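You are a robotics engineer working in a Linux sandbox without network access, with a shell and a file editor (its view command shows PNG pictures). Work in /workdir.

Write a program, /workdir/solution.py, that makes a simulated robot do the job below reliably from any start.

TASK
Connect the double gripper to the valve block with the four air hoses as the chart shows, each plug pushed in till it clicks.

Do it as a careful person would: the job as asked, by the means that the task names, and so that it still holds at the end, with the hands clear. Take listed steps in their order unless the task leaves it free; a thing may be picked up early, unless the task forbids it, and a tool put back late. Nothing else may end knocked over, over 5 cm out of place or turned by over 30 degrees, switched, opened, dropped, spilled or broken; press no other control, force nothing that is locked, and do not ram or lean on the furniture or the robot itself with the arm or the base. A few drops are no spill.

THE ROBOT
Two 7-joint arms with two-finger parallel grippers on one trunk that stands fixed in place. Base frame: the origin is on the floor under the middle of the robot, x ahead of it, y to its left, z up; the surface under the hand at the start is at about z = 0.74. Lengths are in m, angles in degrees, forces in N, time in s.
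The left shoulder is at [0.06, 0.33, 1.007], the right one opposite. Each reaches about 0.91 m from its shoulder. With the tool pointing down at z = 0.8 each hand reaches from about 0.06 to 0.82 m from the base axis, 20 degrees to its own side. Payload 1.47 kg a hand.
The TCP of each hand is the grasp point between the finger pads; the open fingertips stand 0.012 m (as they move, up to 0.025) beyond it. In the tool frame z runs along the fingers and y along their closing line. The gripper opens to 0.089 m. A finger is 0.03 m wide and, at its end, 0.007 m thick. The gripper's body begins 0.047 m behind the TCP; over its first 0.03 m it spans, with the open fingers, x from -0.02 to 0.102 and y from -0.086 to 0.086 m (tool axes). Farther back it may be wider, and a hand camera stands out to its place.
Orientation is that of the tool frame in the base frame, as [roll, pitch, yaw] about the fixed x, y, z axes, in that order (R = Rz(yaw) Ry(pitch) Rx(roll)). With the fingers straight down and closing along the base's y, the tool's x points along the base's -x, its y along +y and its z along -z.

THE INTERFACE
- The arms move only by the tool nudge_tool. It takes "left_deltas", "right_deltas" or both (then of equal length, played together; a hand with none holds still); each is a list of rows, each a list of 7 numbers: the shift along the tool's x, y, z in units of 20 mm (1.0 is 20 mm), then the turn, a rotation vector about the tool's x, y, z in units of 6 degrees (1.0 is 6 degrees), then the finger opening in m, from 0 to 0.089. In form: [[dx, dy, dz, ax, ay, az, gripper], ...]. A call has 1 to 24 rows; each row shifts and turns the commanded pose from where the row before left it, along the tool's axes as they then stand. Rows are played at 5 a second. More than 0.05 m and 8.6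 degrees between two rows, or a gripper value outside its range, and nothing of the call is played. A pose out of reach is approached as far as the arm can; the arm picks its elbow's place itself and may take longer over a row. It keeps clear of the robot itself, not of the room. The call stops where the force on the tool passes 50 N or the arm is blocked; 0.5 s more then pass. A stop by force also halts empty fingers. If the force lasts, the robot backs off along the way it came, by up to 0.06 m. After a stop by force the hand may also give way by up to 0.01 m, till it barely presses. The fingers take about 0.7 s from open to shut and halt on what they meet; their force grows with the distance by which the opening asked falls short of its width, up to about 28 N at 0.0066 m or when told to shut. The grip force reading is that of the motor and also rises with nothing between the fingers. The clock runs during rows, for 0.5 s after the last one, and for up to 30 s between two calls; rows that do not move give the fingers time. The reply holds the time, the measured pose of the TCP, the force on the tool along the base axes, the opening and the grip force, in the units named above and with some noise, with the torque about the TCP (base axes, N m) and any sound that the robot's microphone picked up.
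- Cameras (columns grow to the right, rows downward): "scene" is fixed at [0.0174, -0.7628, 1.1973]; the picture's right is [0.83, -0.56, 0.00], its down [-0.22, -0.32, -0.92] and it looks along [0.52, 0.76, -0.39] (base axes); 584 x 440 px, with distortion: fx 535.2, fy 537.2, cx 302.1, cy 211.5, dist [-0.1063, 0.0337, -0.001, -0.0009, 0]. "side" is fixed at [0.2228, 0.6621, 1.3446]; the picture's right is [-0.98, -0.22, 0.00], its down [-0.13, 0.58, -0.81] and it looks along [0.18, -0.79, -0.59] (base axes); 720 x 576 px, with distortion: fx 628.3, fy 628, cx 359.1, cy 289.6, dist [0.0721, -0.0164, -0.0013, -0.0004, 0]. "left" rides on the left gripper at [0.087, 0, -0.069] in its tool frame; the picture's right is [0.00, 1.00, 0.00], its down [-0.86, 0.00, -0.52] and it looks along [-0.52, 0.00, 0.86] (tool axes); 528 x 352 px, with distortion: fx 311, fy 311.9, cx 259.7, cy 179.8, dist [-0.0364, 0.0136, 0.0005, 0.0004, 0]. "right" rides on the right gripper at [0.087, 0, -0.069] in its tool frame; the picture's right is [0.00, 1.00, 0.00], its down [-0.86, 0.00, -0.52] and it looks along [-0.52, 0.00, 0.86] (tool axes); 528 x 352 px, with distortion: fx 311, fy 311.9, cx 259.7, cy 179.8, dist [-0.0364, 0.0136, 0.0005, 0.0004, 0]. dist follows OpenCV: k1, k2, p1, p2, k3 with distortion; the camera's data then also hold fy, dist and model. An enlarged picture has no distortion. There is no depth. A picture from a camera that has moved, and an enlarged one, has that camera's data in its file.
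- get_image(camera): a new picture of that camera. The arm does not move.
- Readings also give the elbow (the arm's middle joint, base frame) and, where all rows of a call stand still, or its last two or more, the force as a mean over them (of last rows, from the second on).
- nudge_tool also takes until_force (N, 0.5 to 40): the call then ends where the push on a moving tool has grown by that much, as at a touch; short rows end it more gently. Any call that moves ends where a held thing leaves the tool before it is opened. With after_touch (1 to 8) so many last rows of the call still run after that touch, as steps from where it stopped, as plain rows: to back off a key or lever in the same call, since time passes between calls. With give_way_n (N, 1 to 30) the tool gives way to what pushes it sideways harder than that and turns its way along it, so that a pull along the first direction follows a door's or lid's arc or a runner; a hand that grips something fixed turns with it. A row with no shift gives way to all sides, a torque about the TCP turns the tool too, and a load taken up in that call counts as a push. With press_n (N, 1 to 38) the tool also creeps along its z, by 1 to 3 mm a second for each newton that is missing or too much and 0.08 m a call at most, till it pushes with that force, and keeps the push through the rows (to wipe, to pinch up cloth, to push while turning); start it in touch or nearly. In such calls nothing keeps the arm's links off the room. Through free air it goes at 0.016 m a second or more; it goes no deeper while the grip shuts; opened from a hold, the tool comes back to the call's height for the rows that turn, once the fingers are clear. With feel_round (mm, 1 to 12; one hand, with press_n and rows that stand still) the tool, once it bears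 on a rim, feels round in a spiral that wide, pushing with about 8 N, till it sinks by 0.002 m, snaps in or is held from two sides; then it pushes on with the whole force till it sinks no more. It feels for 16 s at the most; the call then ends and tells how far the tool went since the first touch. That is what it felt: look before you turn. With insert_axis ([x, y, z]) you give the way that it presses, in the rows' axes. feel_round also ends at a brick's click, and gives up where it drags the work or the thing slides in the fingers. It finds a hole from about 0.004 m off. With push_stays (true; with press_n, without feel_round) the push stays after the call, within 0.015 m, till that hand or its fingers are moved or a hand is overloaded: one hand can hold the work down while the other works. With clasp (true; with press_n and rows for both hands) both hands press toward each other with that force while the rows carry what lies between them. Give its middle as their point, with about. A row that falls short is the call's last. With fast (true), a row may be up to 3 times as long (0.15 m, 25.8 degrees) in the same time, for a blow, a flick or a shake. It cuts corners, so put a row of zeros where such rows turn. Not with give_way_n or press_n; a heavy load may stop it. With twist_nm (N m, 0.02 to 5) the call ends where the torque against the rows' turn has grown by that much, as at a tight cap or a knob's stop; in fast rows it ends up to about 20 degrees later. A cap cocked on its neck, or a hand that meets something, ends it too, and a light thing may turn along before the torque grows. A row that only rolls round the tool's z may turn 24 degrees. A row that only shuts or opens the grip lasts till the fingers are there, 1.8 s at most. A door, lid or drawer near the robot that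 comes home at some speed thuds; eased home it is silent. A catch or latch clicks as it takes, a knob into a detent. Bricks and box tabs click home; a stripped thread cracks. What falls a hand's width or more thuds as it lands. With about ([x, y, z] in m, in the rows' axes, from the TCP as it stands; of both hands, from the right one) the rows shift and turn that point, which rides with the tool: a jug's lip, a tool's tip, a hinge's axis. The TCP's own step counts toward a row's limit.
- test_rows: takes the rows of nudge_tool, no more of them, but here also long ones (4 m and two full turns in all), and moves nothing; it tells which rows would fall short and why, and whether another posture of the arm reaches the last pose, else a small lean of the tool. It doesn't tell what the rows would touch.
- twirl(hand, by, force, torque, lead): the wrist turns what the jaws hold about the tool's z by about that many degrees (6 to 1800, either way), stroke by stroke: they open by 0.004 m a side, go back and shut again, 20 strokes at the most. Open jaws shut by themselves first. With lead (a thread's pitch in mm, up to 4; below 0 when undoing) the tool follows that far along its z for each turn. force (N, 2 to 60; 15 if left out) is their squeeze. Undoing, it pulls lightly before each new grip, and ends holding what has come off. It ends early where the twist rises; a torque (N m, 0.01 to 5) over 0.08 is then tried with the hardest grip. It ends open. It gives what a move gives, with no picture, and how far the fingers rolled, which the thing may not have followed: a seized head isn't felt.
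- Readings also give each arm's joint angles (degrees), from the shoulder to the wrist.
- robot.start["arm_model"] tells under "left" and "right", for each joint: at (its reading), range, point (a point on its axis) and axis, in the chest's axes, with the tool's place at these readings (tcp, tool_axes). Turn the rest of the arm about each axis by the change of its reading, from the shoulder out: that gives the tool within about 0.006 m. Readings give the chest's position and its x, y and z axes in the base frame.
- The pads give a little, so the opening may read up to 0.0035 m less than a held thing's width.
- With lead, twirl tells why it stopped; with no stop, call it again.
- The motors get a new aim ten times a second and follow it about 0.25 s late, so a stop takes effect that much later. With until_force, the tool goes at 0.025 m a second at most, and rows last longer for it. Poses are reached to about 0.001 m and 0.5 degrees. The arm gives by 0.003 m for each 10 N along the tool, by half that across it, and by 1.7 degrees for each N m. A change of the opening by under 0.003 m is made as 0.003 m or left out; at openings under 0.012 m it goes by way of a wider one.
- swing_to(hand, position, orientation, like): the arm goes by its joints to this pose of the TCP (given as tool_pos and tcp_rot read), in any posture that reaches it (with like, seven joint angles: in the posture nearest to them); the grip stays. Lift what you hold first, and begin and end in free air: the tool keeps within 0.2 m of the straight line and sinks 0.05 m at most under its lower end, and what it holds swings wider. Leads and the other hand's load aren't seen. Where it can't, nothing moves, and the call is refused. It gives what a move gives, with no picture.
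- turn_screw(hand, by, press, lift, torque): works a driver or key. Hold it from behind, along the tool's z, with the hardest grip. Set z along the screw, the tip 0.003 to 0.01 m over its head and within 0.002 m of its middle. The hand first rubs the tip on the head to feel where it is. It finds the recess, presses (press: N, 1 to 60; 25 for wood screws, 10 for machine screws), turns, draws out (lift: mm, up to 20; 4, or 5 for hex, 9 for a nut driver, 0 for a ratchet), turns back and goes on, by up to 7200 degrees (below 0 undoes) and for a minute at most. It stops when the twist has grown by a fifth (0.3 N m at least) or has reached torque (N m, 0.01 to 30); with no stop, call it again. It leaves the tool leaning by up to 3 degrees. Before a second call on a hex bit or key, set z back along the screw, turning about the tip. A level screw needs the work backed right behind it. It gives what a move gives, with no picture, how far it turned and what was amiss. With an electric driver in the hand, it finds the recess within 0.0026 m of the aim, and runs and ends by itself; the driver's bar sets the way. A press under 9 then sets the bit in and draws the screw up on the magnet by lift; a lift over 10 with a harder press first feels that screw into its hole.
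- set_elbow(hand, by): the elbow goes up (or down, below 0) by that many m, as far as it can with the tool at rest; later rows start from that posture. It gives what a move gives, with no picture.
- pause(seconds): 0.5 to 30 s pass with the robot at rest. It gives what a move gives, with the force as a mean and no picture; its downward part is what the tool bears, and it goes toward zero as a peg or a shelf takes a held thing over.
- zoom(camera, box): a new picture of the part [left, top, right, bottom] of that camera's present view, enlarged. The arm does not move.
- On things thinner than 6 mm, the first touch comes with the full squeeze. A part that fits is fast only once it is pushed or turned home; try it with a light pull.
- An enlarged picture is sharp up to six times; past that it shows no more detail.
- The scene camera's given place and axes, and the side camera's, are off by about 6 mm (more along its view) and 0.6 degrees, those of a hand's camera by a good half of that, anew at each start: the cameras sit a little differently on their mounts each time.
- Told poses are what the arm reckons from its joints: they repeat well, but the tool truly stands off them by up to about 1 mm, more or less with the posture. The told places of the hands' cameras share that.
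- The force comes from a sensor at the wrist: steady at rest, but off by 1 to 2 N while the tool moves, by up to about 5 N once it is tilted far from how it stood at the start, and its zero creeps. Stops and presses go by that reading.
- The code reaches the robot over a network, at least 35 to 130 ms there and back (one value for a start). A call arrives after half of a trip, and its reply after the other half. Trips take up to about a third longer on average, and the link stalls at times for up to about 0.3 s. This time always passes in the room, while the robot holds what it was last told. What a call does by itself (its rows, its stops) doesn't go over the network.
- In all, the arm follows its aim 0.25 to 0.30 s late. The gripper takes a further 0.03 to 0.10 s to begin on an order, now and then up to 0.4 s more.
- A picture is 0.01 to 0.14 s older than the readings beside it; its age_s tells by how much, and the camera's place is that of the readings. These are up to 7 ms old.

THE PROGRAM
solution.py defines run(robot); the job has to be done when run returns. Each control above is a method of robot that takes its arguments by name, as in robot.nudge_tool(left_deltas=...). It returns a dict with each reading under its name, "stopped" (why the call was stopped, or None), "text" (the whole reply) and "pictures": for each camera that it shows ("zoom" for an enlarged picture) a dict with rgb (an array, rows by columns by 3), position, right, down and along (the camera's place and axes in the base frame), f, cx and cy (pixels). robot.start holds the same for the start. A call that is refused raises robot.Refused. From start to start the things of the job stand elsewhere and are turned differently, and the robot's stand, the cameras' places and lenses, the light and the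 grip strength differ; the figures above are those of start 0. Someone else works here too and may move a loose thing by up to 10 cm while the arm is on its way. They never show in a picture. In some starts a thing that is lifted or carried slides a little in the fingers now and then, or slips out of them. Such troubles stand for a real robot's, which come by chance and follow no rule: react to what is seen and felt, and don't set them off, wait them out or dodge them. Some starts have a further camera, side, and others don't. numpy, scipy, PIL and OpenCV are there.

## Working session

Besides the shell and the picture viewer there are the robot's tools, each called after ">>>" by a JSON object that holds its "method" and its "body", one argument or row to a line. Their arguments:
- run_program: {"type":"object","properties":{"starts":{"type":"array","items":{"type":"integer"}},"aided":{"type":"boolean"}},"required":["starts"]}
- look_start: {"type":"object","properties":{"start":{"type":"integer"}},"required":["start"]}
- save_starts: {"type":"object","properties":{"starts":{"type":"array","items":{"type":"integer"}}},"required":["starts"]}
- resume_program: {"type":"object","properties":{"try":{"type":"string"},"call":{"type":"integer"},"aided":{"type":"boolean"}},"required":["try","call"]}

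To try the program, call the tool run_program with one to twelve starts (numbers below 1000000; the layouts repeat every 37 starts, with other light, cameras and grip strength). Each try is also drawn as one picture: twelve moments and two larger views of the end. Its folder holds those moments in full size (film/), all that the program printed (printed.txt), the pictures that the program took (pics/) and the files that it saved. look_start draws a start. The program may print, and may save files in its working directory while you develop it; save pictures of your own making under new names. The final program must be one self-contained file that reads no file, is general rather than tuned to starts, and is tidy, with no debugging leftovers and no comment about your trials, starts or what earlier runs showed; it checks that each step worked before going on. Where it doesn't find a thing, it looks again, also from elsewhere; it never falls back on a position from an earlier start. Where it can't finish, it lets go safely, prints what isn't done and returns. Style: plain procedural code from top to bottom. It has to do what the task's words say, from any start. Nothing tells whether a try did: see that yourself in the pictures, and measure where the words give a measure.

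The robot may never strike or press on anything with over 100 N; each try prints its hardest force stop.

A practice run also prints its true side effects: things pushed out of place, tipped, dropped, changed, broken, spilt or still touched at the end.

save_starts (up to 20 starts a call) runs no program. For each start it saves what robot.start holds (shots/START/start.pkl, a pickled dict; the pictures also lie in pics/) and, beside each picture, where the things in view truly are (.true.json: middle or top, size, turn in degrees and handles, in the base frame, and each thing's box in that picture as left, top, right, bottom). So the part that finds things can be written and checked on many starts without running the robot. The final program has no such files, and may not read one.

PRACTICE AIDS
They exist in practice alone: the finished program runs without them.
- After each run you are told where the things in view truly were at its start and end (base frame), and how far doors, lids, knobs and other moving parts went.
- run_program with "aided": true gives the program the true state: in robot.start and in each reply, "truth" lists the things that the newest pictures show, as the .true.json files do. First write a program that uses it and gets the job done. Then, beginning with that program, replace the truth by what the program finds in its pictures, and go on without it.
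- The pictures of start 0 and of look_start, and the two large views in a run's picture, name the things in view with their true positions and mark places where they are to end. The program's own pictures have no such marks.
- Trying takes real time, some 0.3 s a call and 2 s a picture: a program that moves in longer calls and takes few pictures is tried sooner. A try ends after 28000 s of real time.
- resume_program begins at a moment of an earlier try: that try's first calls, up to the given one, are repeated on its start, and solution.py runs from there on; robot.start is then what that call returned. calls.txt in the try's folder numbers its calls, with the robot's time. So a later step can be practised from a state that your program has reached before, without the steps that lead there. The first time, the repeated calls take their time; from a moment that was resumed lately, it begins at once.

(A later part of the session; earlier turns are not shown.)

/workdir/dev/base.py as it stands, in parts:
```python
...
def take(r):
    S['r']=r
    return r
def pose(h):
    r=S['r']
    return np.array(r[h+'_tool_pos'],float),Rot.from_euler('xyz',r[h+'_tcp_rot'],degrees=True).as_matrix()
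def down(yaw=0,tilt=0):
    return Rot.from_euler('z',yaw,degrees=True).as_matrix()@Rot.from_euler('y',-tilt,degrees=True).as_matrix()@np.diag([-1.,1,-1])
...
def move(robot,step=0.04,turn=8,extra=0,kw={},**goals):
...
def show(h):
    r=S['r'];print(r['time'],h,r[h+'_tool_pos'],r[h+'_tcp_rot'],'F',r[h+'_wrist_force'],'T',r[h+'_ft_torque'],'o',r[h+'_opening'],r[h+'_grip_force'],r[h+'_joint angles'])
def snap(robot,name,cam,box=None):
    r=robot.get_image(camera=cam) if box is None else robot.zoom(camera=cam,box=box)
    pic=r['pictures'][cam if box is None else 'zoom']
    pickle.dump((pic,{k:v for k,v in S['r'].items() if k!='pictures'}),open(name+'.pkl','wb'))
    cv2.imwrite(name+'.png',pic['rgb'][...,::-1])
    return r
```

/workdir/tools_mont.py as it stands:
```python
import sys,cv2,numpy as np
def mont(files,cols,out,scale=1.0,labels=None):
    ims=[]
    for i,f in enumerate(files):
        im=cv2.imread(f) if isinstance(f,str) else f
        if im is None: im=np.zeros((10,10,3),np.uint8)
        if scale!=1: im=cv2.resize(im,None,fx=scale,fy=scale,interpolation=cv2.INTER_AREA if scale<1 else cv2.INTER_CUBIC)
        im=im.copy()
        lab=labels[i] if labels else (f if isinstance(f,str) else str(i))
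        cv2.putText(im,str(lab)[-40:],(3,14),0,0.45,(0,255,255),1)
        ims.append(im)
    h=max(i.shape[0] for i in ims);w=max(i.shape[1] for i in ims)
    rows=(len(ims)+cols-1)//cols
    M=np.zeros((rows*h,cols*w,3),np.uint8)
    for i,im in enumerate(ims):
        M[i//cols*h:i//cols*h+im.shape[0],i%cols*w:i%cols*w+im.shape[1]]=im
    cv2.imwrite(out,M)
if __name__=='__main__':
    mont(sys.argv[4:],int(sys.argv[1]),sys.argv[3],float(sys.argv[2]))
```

View /workdir/tmp/a.png

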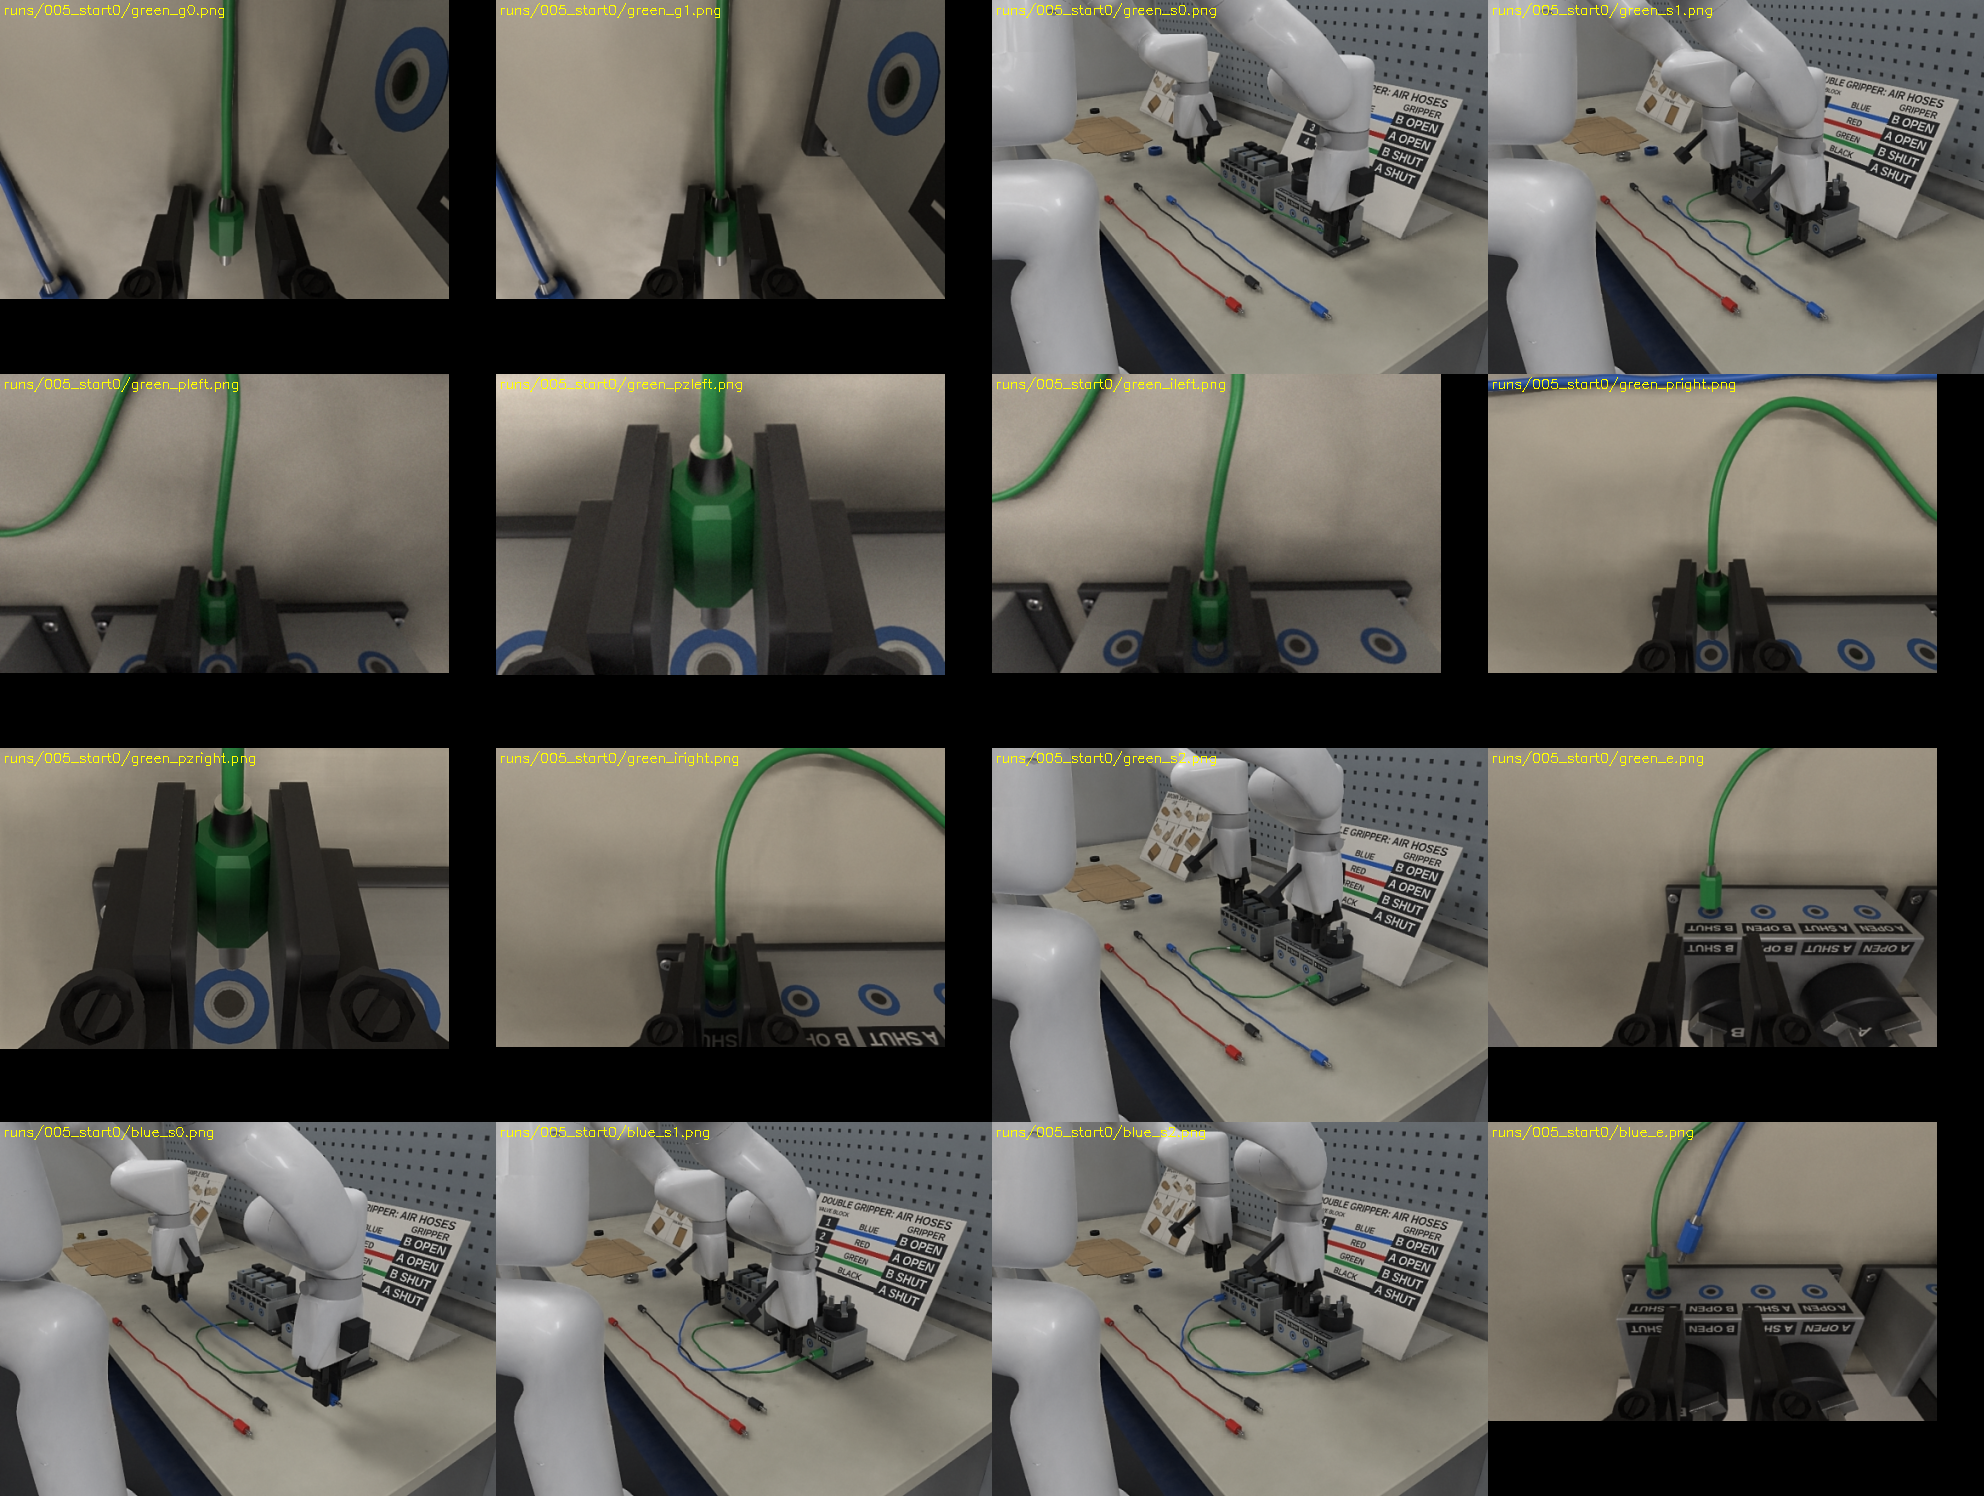

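```bash
cd /workdir; sed -n 1,22p runs/005_start0/calls.txt | tr '\n' ';'; cat > dev/e4.py <<'E'
def extra(r):
    return [l for l in r['text'].split('\n') if not l.startswith(('left','right','chest','time'))]
def run(robot):
    take(robot.start)
    show('left');show('right')
    h='left'
    for k in range(16):
        r=take(robot.nudge_tool(left_deltas=[[-0.05 if k else -0.75,0,0,0,0,0,0]]+[[0,0,0,0,0,0,0]]*3));show(h);print(extra(r),[k for k in r if not k.startswith(('left','right','chest'))])
        if r['left_wrist_force'][0]<-30:break
    for k in range(10):
        r=take(robot.nudge_tool(left_deltas=[[0.05,0,0,0,0,0,0]]+[[0,0,0,0,0,0,0]]*3));show(h);print(extra(r))
        if r['left_wrist_force'][0]>8:break
    h='right'
    r=take(robot.nudge_tool(right_deltas=[[-0.7,0,0,0,0,0,0]]));show(h)
    r=take(robot.nudge_tool(right_deltas=[[0,0,0,0,0,0,0]]*8,press_n=20,feel_round=4,insert_axis=[-1,0,0]));show(h);print(extra(r))
    snap(robot,'s','scene',[330,220,450,310])
E
cat dev/base.py dev/e4.py > solution.py
```

```text
1 3.2 s nudge_tool;2 4.7 s nudge_tool;3 6.3 s nudge_tool;4 6.4 s get_image;5 7.8 s nudge_tool;6 7.9 s get_image;7 9.0 s nudge_tool;8 9.1 s get_image;9 12.9 s nudge_tool;10 14.2 s nudge_tool;11 14.3 s get_image;12 14.4 s get_image;13 14.5 s zoom;14 17.2 s nudge_tool;15 18.4 s nudge_tool;16 19.6 s nudge_tool;17 20.9 s nudge_tool;18 22.0 s nudge_tool;19 22.1 s get_image;20 22.2 s get_image;21 22.3 s zoom;22 25.2 s nudge_tool;
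```

>>> {"method": "resume_program", "body": {
  "try": "runs/005_start0",
  "call": 10
}}

```text
start 0: the program ran to its end; ended at 56 s after 29 calls; force stops 0; side effects: air green hose a is still touched; air green hose b is still touched; picture: runs/006_start0/film.png
truly, at the start (base frame, m): blue air hose middle [0.406, -0.114, 0.743]; blue hose plug middle [0.399, 0.137, 0.748], turned -178.0 degrees; blue hose plug middle [0.413, -0.365, 0.748], turned -178.0 degrees; red air hose middle [0.294, -0.027, 0.743]; red hose plug middle [0.277, 0.223, 0.748], turned -176.0 degrees; red hose plug middle [0.312, -0.278, 0.748], turned -176.0 degrees; green air hose middle [0.504, -0.051, 0.743]; green hose plug middle [0.5, 0.2, 0.748], turned -179.0 degrees; green hose plug middle [0.509, -0.302, 0.748], turned -179.0 degrees; black air hose middle [0.366, 0.006, 0.743]; black hose plug middle [0.363, 0.257, 0.748], turned -179.0 degrees; black hose plug middle [0.369, -0.245, 0.748], turned -179.0 degrees
truly, at the end (base frame, m): blue air hose middle [0.398, -0.114, 0.743]; blue hose plug middle [0.399, 0.136, 0.748], turned 179.0 degrees; blue hose plug middle [0.413, -0.365, 0.748], turned -178.0 degrees; red air hose middle [0.294, -0.027, 0.743]; red hose plug middle [0.277, 0.223, 0.748], turned -176.0 degrees; red hose plug middle [0.312, -0.278, 0.748], turned -176.0 degrees; green air hose middle [0.424, -0.077, 0.761]; green hose plug middle [0.52, 0.04, 0.785], turned 90.0 degrees; green hose plug middle [0.527, -0.22, 0.786], turned -88.0 degrees; black air hose middle [0.366, 0.006, 0.743]; black hose plug middle [0.363, 0.257, 0.748], turned -179.0 degrees; black hose plug middle [0.369, -0.245, 0.748], turned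 -179.0 degrees; hose chart middle [0.787, -0.078, 0.873], turned -89.0 degrees; blue spacer middle [0.51, 0.485, 0.749], turned -90.0 degrees
truly, parts that move: brown sample box lid flap turns from 90 (shut) to 0 (open) degrees: 0 at the start, 0 to 0 on the way, 0 at the end
0402, 0.8044] [-179.9, -0.4, -180.0] F [-10.9, 4.3, 6.1] T [0.08, 0.0, 0.11] o 0.0152 28.1 [34.2, 26.0, -2.1, 110.7, 1.8, 43.7, -149.0]
[] ['stopped', 'text', 'time', 'pictures']
37.4 left [0.5175, 0.0402, 0.8045] [180.0, -0.5, 179.9] F [-12.8, 4.6, 6.9] T [0.09, 0.04, 0.12] o 0.0152 28.3 [34.2, 26.1, -2.1, 110.4, 1.8, 43.9, -149.1]
[] ['stopped', 'text', 'time', 'pictures']
38.8 left [0.5174, 0.0402, 0.8044] [-179.9, -0.5, -180.0] F [-10.8, 4.3, 6.0] T [0.09, 0.04, 0.11] o 0.0152 27.8 [34.2, 26.1, -2.1, 110.5, 1.8, 43.8, -149.0]
[]
40.3 left [0.5174, 0.0402, 0.8044] [-179.9, -0.4, 179.9] F [-8.9, 3.2, 5.2] T [0.06, 0.04, 0.08] o 0.0152 28.0 [34.2, 26.0, -2.1, 110.7, 1.8, 43.6, -149.1]
[]
41.7 left [0.5174, 0.0402, 0.8043] [-179.8, -0.2, 180.0] F [-6.5, 2.6, 4.4] T [0.07, -0.01, 0.07] o 0.0152 28.1 [34.2, 25.9, -2.1, 110.9, 1.7, 43.3, -149.0]
[]
43.2 left [0.5174, 0.0403, 0.8043] [-179.7, -0.2, 179.9] F [-3.5, 0.9, 1.6] T [0.05, 0.01, 0.03] o 0.0152 27.8 [34.1, 25.8, -2.0, 111.0, 1.8, 43.2, -149.1]
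[]
44.6 left [0.5173, 0.0403, 0.8043] [-179.8, -0.2, 180.0] F [-2.8, 1.6, 1.5] T [0.05, -0.01, 0.05] o 0.0152 28.0 [34.2, 25.8, -2.1, 111.0, 1.7, 43.2, -149.0]
[]
46.1 left [0.5173, 0.0404, 0.8043] [-179.7, -0.1, 179.9] F [-0.2, 0.4, 0.0] T [0.0, 0.02, 0.01] o 0.0152 27.4 [34.1, 25.7, -2.0, 111.2, 1.8, 43.0, -149.1]
[]
47.5 left [0.5163, 0.0403, 0.8042] [-179.7, 0.0, 179.9] F [1.9, 0.8, -0.2] T [0.02, -0.01, 0.02] o 0.0152 28.0 [34.2, 25.6, -2.0, 111.4, 1.7, 42.9, -148.9]
[]
49.0 left [0.5157, 0.0403, 0.8042] [-179.7, 0.0, 179.9] F [2.6, 0.9, -0.6] T [-0.01, -0.05, 0.02] o 0.0152 27.7 [34.3, 25.5, -2.0, 111.6, 1.7, 42.8, -148.9]
[]
50.4 left [0.5152, 0.0404, 0.8042] [-179.7, 0.0, 179.9] F [3.0, 0.8, -0.6] T [-0.01, -0.05, 0.01] o 0.0152 28.2 [34.3, 25.4, -2.0, 111.8, 1.6, 42.7, -148.8]
[]
51.9 left [0.5138, 0.0405, 0.8041] [-179.7, 0.0, 179.9] F [3.0, 0.1, -0.8] T [-0.01, -0.02, 0.0] o 0.0152 28.2 [34.3, 25.2, -2.0, 112.1, 1.7, 42.6, -148.8]
[]
52.7 right [0.5071, -0.2194, 0.8043] [-179.8, 0.0, -179.8] F [-0.1, -0.1, -0.2] T [0.01, -0.02, 0.0] o 0.0152 28.3 [43.8, 15.4, -29.8, 129.9, 12.3, 37.3, -175.1]
56.0 right [0.5196, -0.2198, 0.8052] [-179.1, -2.5, -179.8] F [-1.1, 0.0, -0.2] T [-0.01, 0.0, -0.02] o 0.0152 27.8 [40.8, 18.4, -27.8, 124.5, 12.2, 42.4, -175.5]
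['the right tool went since the first touch: [0.0089, -0.0001, 0.0014]', 'stopped in row 8 (right hand): it sank and bears again, or is held from two sides; the commanded pose is now the measured one']
```

```bash
cd /workdir; d=$(ls -d runs/* | tail -1); echo $d; cut -c1-400 $d/printed.txt | sed -e 's/\[[^]]*\]$//' | grep -v "^ *$" | cut -c1-330| head -70
```

```text
runs/006_start0
14.2 left [0.4931, 0.0408, 0.8032] [179.8, 0.1, 179.8] F [0.1, 0.0, -0.3] T [0.03, 0.02, 0.0] o 0.0152 27.9 
14.2 right [0.4929, -0.2193, 0.8045] [-179.9, 0.0, -179.8] F [0.2, -0.1, -0.3] T [0.0, 0.03, -0.01] o 0.0152 28.2 
15.6 left [0.5076, 0.0398, 0.8035] [179.8, 0.1, 179.8] F [-0.2, 0.2, 0.1] T [0.0, -0.02, 0.0] o 0.0152 28.3 
[] 
17.1 left [0.5093, 0.0402, 0.8033] [179.8, 0.1, 179.8] F [0.1, 0.1, 0.0] T [0.0, 0.01, 0.0] o 0.0152 27.3 
[] 
18.5 left [0.5099, 0.0397, 0.8035] [179.8, 0.1, 179.8] F [-0.5, 0.7, 0.5] T [0.01, 0.03, 0.02] o 0.0152 28.1 
[] 
20.0 left [0.5106, 0.0402, 0.8042] [179.8, 0.1, 179.8] F [-3.0, 1.3, 1.9] T [0.0, -0.05, 0.03] o 0.0152 28.1 
[] 
21.4 left [0.5106, 0.0402, 0.8042] [179.8, 0.1, 179.8] F [-2.6, 1.3, 1.9] T [0.0, 0.01, 0.03] o 0.0152 28.3 
[] 
22.9 left [0.5113, 0.0402, 0.8041] [179.7, 0.0, 179.8] F [-3.7, 1.9, 1.5] T [0.01, 0.03, 0.04] o 0.0152 28.0 
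[] 
24.3 left [0.5118, 0.0402, 0.8041] [179.7, -0.1, 179.8] F [-4.8, 2.1, 2.3] T [0.03, 0.04, 0.05] o 0.0152 27.7 
[] 
25.8 left [0.5121, 0.0401, 0.8043] [179.7, -0.1, 179.8] F [-5.4, 2.3, 2.4] T [0.02, 0.02, 0.06] o 0.0152 27.7 
[] 
27.2 left [0.5125, 0.0401, 0.8044] [179.7, -0.2, 179.7] F [-7.3, 2.5, 3.0] T [0.01, 0.0, 0.06] o 0.0152 28.1 
[] 
28.7 left [0.5127, 0.0401, 0.8044] [179.7, -0.2, 179.7] F [-7.6, 2.8, 3.5] T [-0.01, 0.03, 0.06] o 0.0152 27.7 
[] 
30.1 left [0.5134, 0.0401, 0.8043] [179.6, -0.3, 179.7] F [-9.2, 2.9, 4.2] T [0.01, 0.05, 0.07] o 0.0152 28.2 
[] 
31.6 left [0.5162, 0.04, 0.8043] [179.7, -0.1, 179.7] F [-5.5, 1.9, 2.5] T [-0.01, 0.0, 0.04] o 0.0152 28.2 
[] 
33.0 left [0.5165, 0.04, 0.8044] [179.7, -0.2, 179.7] F [-7.1, 2.4, 3.2] T [0.04, 0.06, 0.06] o 0.0152 28.1 
[] 
34.5 left [0.5171, 0.0402, 0.8044] [-179.9, -0.3, 179.9] F [-9.0, 3.3, 5.3] T [0.07, 0.01, 0.09] o 0.0152 28.0 
[] 
35.9 left [0.5172, 0.0402, 0.8044] [-179.9, -0.4, -180.0] F [-10.9, 4.3, 6.1] T [0.08, 0.0, 0.11] o 0.0152 28.1 
[] 
37.4 left [0.5175, 0.0402, 0.8045] [180.0, -0.5, 179.9] F [-12.8, 4.6, 6.9] T [0.09, 0.04, 0.12] o 0.0152 28.3 
[] 
38.8 left [0.5174, 0.0402, 0.8044] [-179.9, -0.5, -180.0] F [-10.8, 4.3, 6.0] T [0.09, 0.04, 0.11] o 0.0152 27.8 
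40.3 left [0.5174, 0.0402, 0.8044] [-179.9, -0.4, 179.9] F [-8.9, 3.2, 5.2] T [0.06, 0.04, 0.08] o 0.0152 28.0 
41.7 left [0.5174, 0.0402, 0.8043] [-179.8, -0.2, 180.0] F [-6.5, 2.6, 4.4] T [0.07, -0.01, 0.07] o 0.0152 28.1 
43.2 left [0.5174, 0.0403, 0.8043] [-179.7, -0.2, 179.9] F [-3.5, 0.9, 1.6] T [0.05, 0.01, 0.03] o 0.0152 27.8 
44.6 left [0.5173, 0.0403, 0.8043] [-179.8, -0.2, 180.0] F [-2.8, 1.6, 1.5] T [0.05, -0.01, 0.05] o 0.0152 28.0 
46.1 left [0.5173, 0.0404, 0.8043] [-179.7, -0.1, 179.9] F [-0.2, 0.4, 0.0] T [0.0, 0.02, 0.01] o 0.0152 27.4 
47.5 left [0.5163, 0.0403, 0.8042] [-179.7, 0.0, 179.9] F [1.9, 0.8, -0.2] T [0.02, -0.01, 0.02] o 0.0152 28.0 
49.0 left [0.5157, 0.0403, 0.8042] [-179.7, 0.0, 179.9] F [2.6, 0.9, -0.6] T [-0.01, -0.05, 0.02] o 0.0152 27.7 
50.4 left [0.5152, 0.0404, 0.8042] [-179.7, 0.0, 179.9] F [3.0, 0.8, -0.6] T [-0.01, -0.05, 0.01] o 0.0152 28.2 
51.9 left [0.5138, 0.0405, 0.8041] [-179.7, 0.0, 179.9] F [3.0, 0.1, -0.8] T [-0.01, -0.02, 0.0] o 0.0152 28.2 
52.7 right [0.5071, -0.2194, 0.8043] [-179.8, 0.0, -179.8] F [-0.1, -0.1, -0.2] T [0.01, -0.02, 0.0] o 0.0152 28.3 
56.0 right [0.5196, -0.2198, 0.8052] [-179.1, -2.5, -179.8] F [-1.1, 0.0, -0.2] T [-0.01, 0.0, -0.02] o 0.0152 27.8 
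['the right tool went since the first touch: [0.0089, -0.0001, 0.0014]', 'stopped in row 8 (right hand): it sank and bears again, or is held from two sides; the commanded pose is now the measured one']
```

```bash
cd /workdir; cat > dev/e5.py <<'E'
def extra(r):
    return [l for l in r['text'].split('\n') if not l.startswith(('left','right','chest','time'))]
def run(robot):
    take(robot.start)
    h='right'
    def sh(r):
        print(r['right_tool_pos'],r['right_tcp_rot'][1],r['right_wrist_force'],extra(r) or '')
    for k in range(26):
        r=take(robot.nudge_tool(right_deltas=[[-0.06 if k else -0.75,0,0,0,0,0,0]]+[[0,0,0,0,0,0,0]]*3));sh(r)
        if r['right_wrist_force'][0]<-36:break
    snap(robot,'s','scene',[350,235,430,295])
    for k in range(22):
        r=take(robot.nudge_tool(right_deltas=[[0.1,0,0,0,0,0,0]]+[[0,0,0,0,0,0,0]]*3));sh(r)
        if r['right_wrist_force'][0]>12 or r['right_tool_pos'][0]<0.512:break
E
cat dev/base.py dev/e5.py > solution.py
```

```text
(no output)
```

>>> {"method": "resume_program", "body": {
  "try": "runs/005_start0",
  "call": 10
}}

```text
start 0: the program ran to its end; ended at 71 s after 40 calls; force stops 0; side effects: air green hose a is still touched; air green hose b is still touched; picture: runs/007_start0/film.png
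truly, at the start (base frame, m): blue air hose middle [0.406, -0.114, 0.743]; blue hose plug middle [0.399, 0.137, 0.748], turned -178.0 degrees; blue hose plug middle [0.413, -0.365, 0.748], turned -178.0 degrees; red air hose middle [0.294, -0.027, 0.743]; red hose plug middle [0.277, 0.223, 0.748], turned -176.0 degrees; red hose plug middle [0.312, -0.278, 0.748], turned -176.0 degrees; green air hose middle [0.504, -0.051, 0.743]; green hose plug middle [0.5, 0.2, 0.748], turned -179.0 degrees; green hose plug middle [0.509, -0.302, 0.748], turned -179.0 degrees; black air hose middle [0.366, 0.006, 0.743]; black hose plug middle [0.363, 0.257, 0.748], turned -179.0 degrees; black hose plug middle [0.369, -0.245, 0.748], turned -179.0 degrees
truly, at the end (base frame, m): blue air hose middle [0.406, -0.114, 0.743]; blue hose plug middle [0.399, 0.137, 0.748], turned -178.0 degrees; blue hose plug middle [0.413, -0.365, 0.748], turned -178.0 degrees; red air hose middle [0.294, -0.027, 0.743]; red hose plug middle [0.277, 0.223, 0.748], turned -176.0 degrees; red hose plug middle [0.312, -0.278, 0.748], turned -176.0 degrees; green air hose middle [0.447, -0.075, 0.757]; green hose plug middle [0.501, 0.04, 0.784], turned 90.0 degrees; green hose plug middle [0.519, -0.22, 0.784], turned -91.0 degrees; black air hose middle [0.366, 0.006, 0.743]; black hose plug middle [0.363, 0.257, 0.748], turned -179.0 degrees; black hose plug middle [0.369, -0.245, 0.748], turned -179.0 degrees; hose chart middle [0.787, -0.078, 0.873], turned -89.0 degrees; blue spacer middle [0.51, 0.485, 0.749], turned -90.0 degrees
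[0.5077, -0.2192, 0.8044] 0.0 [0.1, -0.2, 0.0] 
[0.5096, -0.2191, 0.8043] 0.0 [0.0, -0.2, -0.1] 
[0.5099, -0.2196, 0.8043] 0.0 [0.3, -0.2, -0.2] 
[0.5108, -0.2199, 0.8045] -0.1 [-2.3, -1.2, 1.5] 
[0.5111, -0.2198, 0.8046] -0.2 [-4.1, -1.7, 2.5] 
[0.5123, -0.2198, 0.8044] -0.2 [-3.9, -1.3, 2.0] 
[0.5129, -0.2199, 0.8044] -0.2 [-5.1, -1.3, 2.7] 
[0.5157, -0.22, 0.8044] -0.1 [-2.6, -1.1, 0.9] 
[0.5162, -0.2199, 0.8045] -0.2 [-3.9, -2.1, 1.7] 
[0.5163, -0.2199, 0.8045] -0.3 [-5.6, -1.4, 2.9] 
[0.5169, -0.2199, 0.8043] -0.4 [-8.2, -1.9, 4.0] 
[0.5171, -0.2199, 0.8044] -0.4 [-9.2, -1.9, 4.6] 
[0.5178, -0.22, 0.8047] -0.5 [-11.8, -2.3, 5.6] 
[0.518, -0.22, 0.8047] -0.6 [-12.6, -2.4, 6.0] 
[0.5183, -0.2201, 0.8047] -0.7 [-14.2, -1.7, 6.4] 
[0.519, -0.22, 0.8048] -0.8 [-16.8, -2.6, 7.8] 
[0.5229, -0.22, 0.8044] -0.4 [-9.8, -1.9, 4.6] ['heard: snap']
[0.523, -0.2199, 0.8045] -0.5 [-13.4, -2.4, 6.4] 
[0.523, -0.22, 0.8045] -0.6 [-15.0, -1.7, 7.4] 
[0.5231, -0.22, 0.8044] -0.8 [-17.7, -2.3, 9.0] 
[0.5232, -0.2199, 0.8042] -1.0 [-20.2, -2.7, 9.7] 
[0.5233, -0.2199, 0.8041] -1.1 [-21.9, -2.2, 11.1] 
[0.5234, -0.2199, 0.804] -1.4 [-24.9, -3.2, 12.4] 
[0.5237, -0.2198, 0.8037] -1.6 [-28.1, -3.6, 13.3] 
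[0.5238, -0.2198, 0.8034] -1.8 [-29.5, -3.3, 13.8] 
[0.5241, -0.2198, 0.8032] -2.0 [-31.1, -3.4, 13.5] 
[0.5241, -0.2202, 0.8032] -1.8 [-27.1, -3.5, 11.6] 
[0.524, -0.2202, 0.8031] -1.5 [-22.3, -3.7, 9.6] 
[0.5239, -0.2202, 0.8031] -1.4 [-18.8, -2.9, 8.0] 
[0.5238, -0.2202, 0.8029] -1.0 [-12.9, -1.9, 4.8] 
[0.5236, -0.2202, 0.8028] -0.8 [-8.4, -1.5, 2.9] 
[0.5236, -0.2203, 0.8028] -0.6 [-5.2, -1.0, 1.2] 
[0.5234, -0.22, 0.8027] -0.4 [-1.1, -2.3, -2.2] 
[0.5234, -0.22, 0.8027] -0.2 [2.3, -1.8, -3.7] 
[0.5232, -0.22, 0.8026] 0.1 [6.9, -1.8, -6.3] 
[0.5227, -0.2201, 0.8027] 0.2 [10.5, -1.0, -9.3] 
[0.5206, -0.22, 0.8026] 0.2 [9.9, -1.4, -7.8] 
[0.5148, -0.22, 0.8029] -0.1 [2.5, -2.1, -4.8] 
[0.5118, -0.2199, 0.8028] -0.2 [-1.1, -2.2, -2.5] ['heard: pop']
```

```bash
cd /workdir; d=$(ls -d runs/* | tail -1); echo $d; head -22 $d/printed.txt; python3 tools_mont.py 2 1 tmp/a.png runs/006_start0/s.png $d/s.png
```

```text
runs/007_start0
[0.5077, -0.2192, 0.8044] 0.0 [0.1, -0.2, 0.0] 
[0.5096, -0.2191, 0.8043] 0.0 [0.0, -0.2, -0.1] 
[0.5099, -0.2196, 0.8043] 0.0 [0.3, -0.2, -0.2] 
[0.5108, -0.2199, 0.8045] -0.1 [-2.3, -1.2, 1.5] 
[0.5111, -0.2198, 0.8046] -0.2 [-4.1, -1.7, 2.5] 
[0.5123, -0.2198, 0.8044] -0.2 [-3.9, -1.3, 2.0] 
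[0.5129, -0.2199, 0.8044] -0.2 [-5.1, -1.3, 2.7] 
[0.5157, -0.22, 0.8044] -0.1 [-2.6, -1.1, 0.9] 
[0.5162, -0.2199, 0.8045] -0.2 [-3.9, -2.1, 1.7] 
[0.5163, -0.2199, 0.8045] -0.3 [-5.6, -1.4, 2.9] 
[0.5169, -0.2199, 0.8043] -0.4 [-8.2, -1.9, 4.0] 
[0.5171, -0.2199, 0.8044] -0.4 [-9.2, -1.9, 4.6] 
[0.5178, -0.22, 0.8047] -0.5 [-11.8, -2.3, 5.6] 
[0.518, -0.22, 0.8047] -0.6 [-12.6, -2.4, 6.0] 
[0.5183, -0.2201, 0.8047] -0.7 [-14.2, -1.7, 6.4] 
[0.519, -0.22, 0.8048] -0.8 [-16.8, -2.6, 7.8] 
[0.5229, -0.22, 0.8044] -0.4 [-9.8, -1.9, 4.6] ['heard: snap']
[0.523, -0.2199, 0.8045] -0.5 [-13.4, -2.4, 6.4] 
[0.523, -0.22, 0.8045] -0.6 [-15.0, -1.7, 7.4] 
[0.5231, -0.22, 0.8044] -0.8 [-17.7, -2.3, 9.0] 
[0.5232, -0.2199, 0.8042] -1.0 [-20.2, -2.7, 9.7] 
[0.5233, -0.2199, 0.8041] -1.1 [-21.9, -2.2, 11.1] 
```

View /workdir/tmp/a.png

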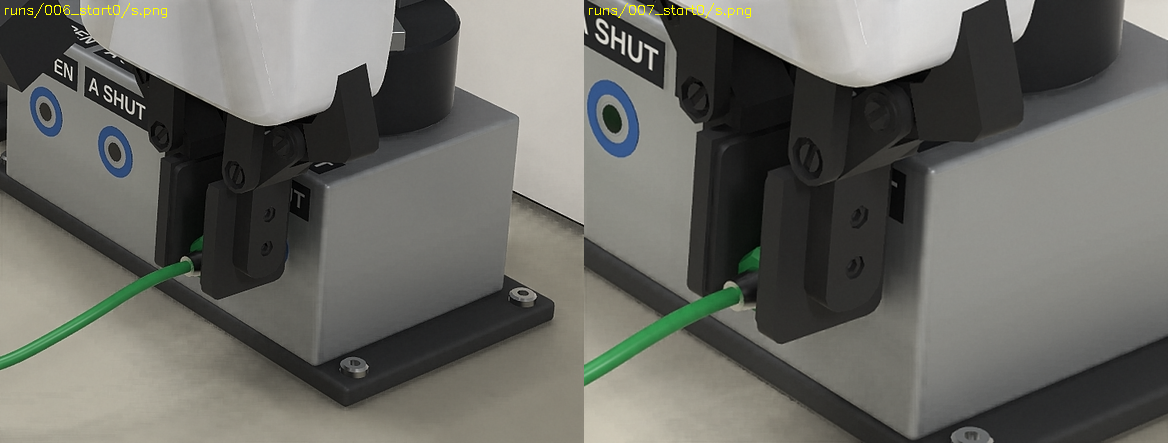

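```bash
cd /workdir; cat > dev/e6.py <<'E'
def extra(r):
    return [l[:90] for l in r['text'].split('\n') if not l.startswith(('left','right','chest','time'))]
def run(robot):
    take(robot.start)
    h='right'
    def sh(r,t=''):
        print(t,r['time'],r['right_tool_pos'],r['right_tcp_rot'][1],r['right_wrist_force'],[e for e in extra(r) if 'changed by' not in e] or '')
    P=np.array([0.503,-0.22,0.8044])
    for dy,dz in ((0,1.5),(0,2.2),(0,3),(0,-1.5),(0,-2.2),(0,-3),(1.5,0),(2.2,0),(3,0)):
        q=P+[0,dy/1000,dz/1000]
        move(robot,extra=1,right=(q,down(0),0));r=move(robot,extra=1,right=(q,down(0),0));sh(r,(dy,dz))
        r=take(robot.nudge_tool(right_deltas=[[-0.1,0,0,0,0,0,0]]*7,until_force=8));sh(r,'   ')
        r=take(robot.nudge_tool(right_deltas=[[0.25,0,0,0,0,0,0]]*2))
    q=P+[0,0.002,0.003]
    move(robot,extra=1,right=(q,down(0),0))
    r=take(robot.nudge_tool(right_deltas=[[0,0,0,0,0,0,0]]*8,press_n=24,feel_round=5,insert_axis=[-1,0,0]));sh(r,'feel')
    r=take(robot.nudge_tool(right_deltas=[[0.1,0,0,0,0,0,0]]*3,until_force=4));sh(r,'pull')
    move(robot,extra=2,right=(*pose('right'),0.028))
    move(robot,extra=1,right=(np.array([0.42,-0.22,0.9]),down(0),0.028))
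    h='left'
    move(robot,extra=1,left=(np.array([0.503,0.0402,0.8044]),down(0),0))
    r=take(robot.nudge_tool(left_deltas=[[-0.1,0,0,0,0,0,0]]*5));show(h)
    for k in range(8):
        r=take(robot.nudge_tool(left_deltas=[[-0.1,0,-0.025,0,0,0,0]]+[[0,0,0,0,0,0,0]]*2));show(h);print(extra(r))
        if 'snap' in r['text']:break
    move(robot,extra=2,left=(*pose('left'),0.028))
    move(robot,extra=1,left=(np.array([0.42,0.1,0.9]),down(0),0.028))
    move(robot,extra=1,left=(np.array([0.40,0.15,0.98]),down(-20,0),0.089),right=(np.array([0.40,-0.2,0.95]),down(-90,0),0.028));show('left');show('right')
    snap(robot,'g0','scene');snap(robot,'g1','side')
    move(robot,extra=1,left=(np.array([0.40,0.25,0.93]),down(90,0),0.028),right=(np.array([0.40,-0.2,0.95]),down(-90,0),0.028));show('left');show('right')
    snap(robot,'g2','scene');snap(robot,'g3','side')
E
cat dev/base.py dev/e6.py > solution.py
```

```text
(no output)
```

>>> {"method": "resume_program", "body": {
  "try": "runs/005_start0",
  "call": 10
}}

```text
start 0: the program ran to its end; ended at 93 s after 59 calls; force stops 0; side effects: none; picture: runs/008_start0/film.png
truly, at the start (base frame, m): blue air hose middle [0.406, -0.114, 0.743]; blue hose plug middle [0.399, 0.137, 0.748], turned -178.0 degrees; blue hose plug middle [0.413, -0.365, 0.748], turned -178.0 degrees; red air hose middle [0.294, -0.027, 0.743]; red hose plug middle [0.277, 0.223, 0.748], turned -176.0 degrees; red hose plug middle [0.312, -0.278, 0.748], turned -176.0 degrees; green air hose middle [0.504, -0.051, 0.743]; green hose plug middle [0.5, 0.2, 0.748], turned -179.0 degrees; green hose plug middle [0.509, -0.302, 0.748], turned -179.0 degrees; black air hose middle [0.366, 0.006, 0.743];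 black hose plug middle [0.363, 0.257, 0.748], turned -179.0 degrees; black hose plug middle [0.369, -0.245, 0.748], turned -179.0 degrees
truly, at the end (base frame, m): blue air hose middle [0.399, -0.114, 0.743]; blue hose plug middle [0.399, 0.137, 0.748], turned 180.0 degrees; blue hose plug middle [0.413, -0.365, 0.748], turned -178.0 degrees; red air hose middle [0.294, -0.027, 0.743]; red hose plug middle [0.277, 0.223, 0.748], turned -176.0 degrees; red hose plug middle [0.312, -0.278, 0.748], turned -176.0 degrees; green air hose middle [0.428, -0.076, 0.76]; green hose plug middle [0.526, 0.041, 0.785], turned 88.0 degrees; green hose plug middle [0.531, -0.22, 0.785], turned -89.0 degrees; black air hose middle [0.366, 0.006, 0.743]; black hose plug middle [0.363, 0.257, 0.748], turned -179.0 degrees; black hose plug middle [0.369, -0.245, 0.748], turned -179.0 degrees; steel pulley middle [0.42, 0.485, 0.749], turned -90.0 degrees; blue spacer middle [0.51, 0.485, 0.749], turned -90.0 degrees; brown sample box lid flap middle [0.44, 0.575, 0.741], turned to 0.0 degrees (shut 90.0, open 0.0); hose chart middle [0.787, -0.078, 0.873], turned -89.0 degrees
truly, parts that move: brown sample box lid flap turns from 90 (shut) to 0 (open) degrees: 0 at the start, 0 to 0 on the way, 0 at the end
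0.2175, 0.8047] 0.1 [-0.5, -0.1, 0.1] 
(3, 0) 58.0 [0.5034, -0.2174, 0.8056] 0.1 [0.1, -0.1, -0.2] 
    59.8 [0.5089, -0.2176, 0.8044] -0.5 [0.3, -0.2, -0.1] 
feel 65.4 [0.5236, -0.2198, 0.8054] -2.7 [-0.5, -0.3, -0.6] ['the right tool went since the first touch: [0.0146, -0.0011, -0.0007]', 'heard: snap', 'stopped in row 8 (right hand): it sank and bears again, or is held from two sides; the com']
pull 66.6 [0.5235, -0.2198, 0.8054] -2.7 [-0.1, -0.2, 0.4] 
72.4 left [0.5115, 0.0402, 0.8042] [179.7, -0.1, 179.8] F [-3.6, 1.6, 1.5] T [-0.02, 0.05, 0.04] o 0.0152 27.8 [33.2, 25.1, -0.5, 112.1, 0.1, 43.0, -147.5]
73.6 left [0.5125, 0.0404, 0.8044] [179.7, -0.2, 179.7] F [-5.2, 1.7, 1.5] T [-0.03, 0.08, 0.04] o 0.0152 27.6 [33.1, 25.4, -0.5, 111.7, 0.1, 43.4, -147.7]
[]
74.9 left [0.5134, 0.0401, 0.8045] [179.6, -0.4, 179.7] F [-7.0, 2.5, 2.4] T [0.02, 0.09, 0.07] o 0.0152 27.3 [33.1, 25.6, -0.5, 111.3, 0.1, 43.7, -147.7]
[]
76.1 left [0.5162, 0.0403, 0.8044] [179.6, -0.4, 179.7] F [-4.5, 1.6, -0.6] T [-0.02, 0.14, 0.04] o 0.0152 27.9 [32.9, 25.9, -0.5, 110.7, 0.2, 43.9, -148.0]
[]
77.4 left [0.5167, 0.0402, 0.8045] [179.6, -0.5, 179.7] F [-7.1, 2.4, 0.4] T [0.04, 0.18, 0.06] o 0.0152 28.0 [32.8, 26.1, -0.4, 110.4, 0.2, 44.2, -148.0]
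[]
78.6 left [0.5175, 0.0399, 0.8044] [179.5, -0.7, 179.7] F [-10.1, 3.0, 1.5] T [0.03, 0.18, 0.08] o 0.0152 28.0 [32.7, 26.2, -0.4, 110.1, 0.2, 44.5, -148.1]
[]
79.9 left [0.518, 0.0403, 0.8048] [179.4, -0.9, 179.7] F [-12.8, 3.9, 2.1] T [0.03, 0.23, 0.1] o 0.0152 28.3 [32.6, 26.5, -0.3, 109.7, 0.2, 45.0, -148.1]
[]
81.1 left [0.5185, 0.04, 0.8047] [179.4, -1.0, 179.6] F [-15.4, 4.2, 3.0] T [0.05, 0.25, 0.11] o 0.0152 27.6 [32.5, 26.6, -0.3, 109.4, 0.2, 45.2, -148.3]
[]
82.4 left [0.5189, 0.04, 0.8048] [179.3, -1.3, 179.6] F [-17.4, 4.1, 2.6] T [0.04, 0.28, 0.11] o 0.0152 27.7 [32.4, 26.8, -0.2, 109.0, 0.3, 45.7, -148.4]
[]
89.2 left [0.4, 0.1504, 0.9811] [-180.0, 0.0, 160.5] F [0.1, 0.1, 0.0] T [-0.03, 0.02, 0.0] o 0.0889 0.0 [30.9, -16.8, -2.8, 131.8, -0.9, 65.0, -170.9]
89.2 right [0.3997, -0.1997, 0.9509] [179.7, -0.1, 89.8] F [0.1, -0.2, 0.0] T [0.02, 0.02, -0.02] o 0.0281 0.1 [26.8, -19.7, -5.4, 139.5, -2.1, 59.9, -67.0]
93.0 left [0.401, 0.2497, 0.9308] [179.8, 0.1, -90.1] F [0.2, 0.0, -0.1] T [0.0, 0.04, 0.01] o 0.0277 0.0 [10.5, -20.6, 2.7, 143.7, 1.0, 57.1, -77.7]
93.0 right [0.3999, -0.2002, 0.949] [-179.6, 0.0, 89.8] F [-0.3, -0.1, 0.3] T [0.02, -0.05, -0.01] o 0.0281 0.0 [26.8, -19.1, -5.5, 139.1, -1.9, 60.3, -67.3]
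```

```bash
cd /workdir; d=$(ls -d runs/* | tail -1); echo $d; head -22 $d/printed.txt; python3 tools_mont.py 2 1.3 tmp/a.png $d/g[0-3].png
```

```text
runs/008_start0
(0, 1.5) 16.3 [0.5039, -0.2197, 0.8063] 0.0 [-0.1, -0.1, -0.2] 
    18.3 [0.5137, -0.22, 0.8047] -0.4 [-7.5, -0.1, 1.8] 
(0, 2.2) 21.5 [0.5032, -0.2201, 0.8073] 0.1 [0.5, -0.2, 0.1] 
    23.5 [0.5132, -0.2202, 0.8047] -0.5 [-6.1, 0.3, -0.3] 
(0, 3) 26.7 [0.5026, -0.2206, 0.8078] 0.1 [-0.1, 0.1, 0.2] 
    28.7 [0.509, -0.2198, 0.807] -0.4 [-0.2, -0.3, 0.1] 
(0, -1.5) 31.8 [0.5029, -0.2205, 0.8031] 0.1 [0.0, -0.2, 0.3] 
    33.8 [0.5108, -0.2201, 0.8044] 0.2 [-0.3, -0.6, 1.0] 
(0, -2.2) 37.0 [0.503, -0.2201, 0.8025] -0.1 [-0.1, 0.1, 0.0] 
    38.9 [0.5088, -0.2199, 0.8015] -0.1 [-0.6, -0.1, -0.2] 
(0, -3) 42.1 [0.503, -0.22, 0.8011] -0.1 [0.2, -0.1, -0.1] 
    44.1 [0.5089, -0.2203, 0.8005] -0.6 [-0.7, -0.4, -0.2] 
(1.5, 0) 47.2 [0.504, -0.2188, 0.8052] 0.1 [0.0, -0.2, -0.2] 
    49.5 [0.5128, -0.2199, 0.8045] -0.2 [-2.3, -1.9, 1.1] 
(2.2, 0) 52.8 [0.5023, -0.2181, 0.8051] 0.0 [0.1, -0.1, 0.1] 
    54.8 [0.5089, -0.2175, 0.8047] 0.1 [-0.5, -0.1, 0.1] 
(3, 0) 58.0 [0.5034, -0.2174, 0.8056] 0.1 [0.1, -0.1, -0.2] 
    59.8 [0.5089, -0.2176, 0.8044] -0.5 [0.3, -0.2, -0.1] 
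feel 65.4 [0.5236, -0.2198, 0.8054] -2.7 [-0.5, -0.3, -0.6] ['the right tool went since the first touch: [0.0146, -0.0011, -0.0007]', 'heard: snap', 'stopped in row 8 (right hand): it sank and bears again, or is held from two sides; the com']
pull 66.6 [0.5235, -0.2198, 0.8054] -2.7 [-0.1, -0.2, 0.4] 
72.4 left [0.5115, 0.0402, 0.8042] [179.7, -0.1, 179.8] F [-3.6, 1.6, 1.5] T [-0.02, 0.05, 0.04] o 0.0152 27.8 [33.2, 25.1, -0.5, 112.1, 0.1, 43.0, -147.5]
73.6 left [0.5125, 0.0404, 0.8044] [179.7, -0.2, 179.7] F [-5.2, 1.7, 1.5] T [-0.03, 0.08, 0.04] o 0.0152 27.6 [33.1, 25.4, -0.5, 111.7, 0.1, 43.4, -147.7]
```

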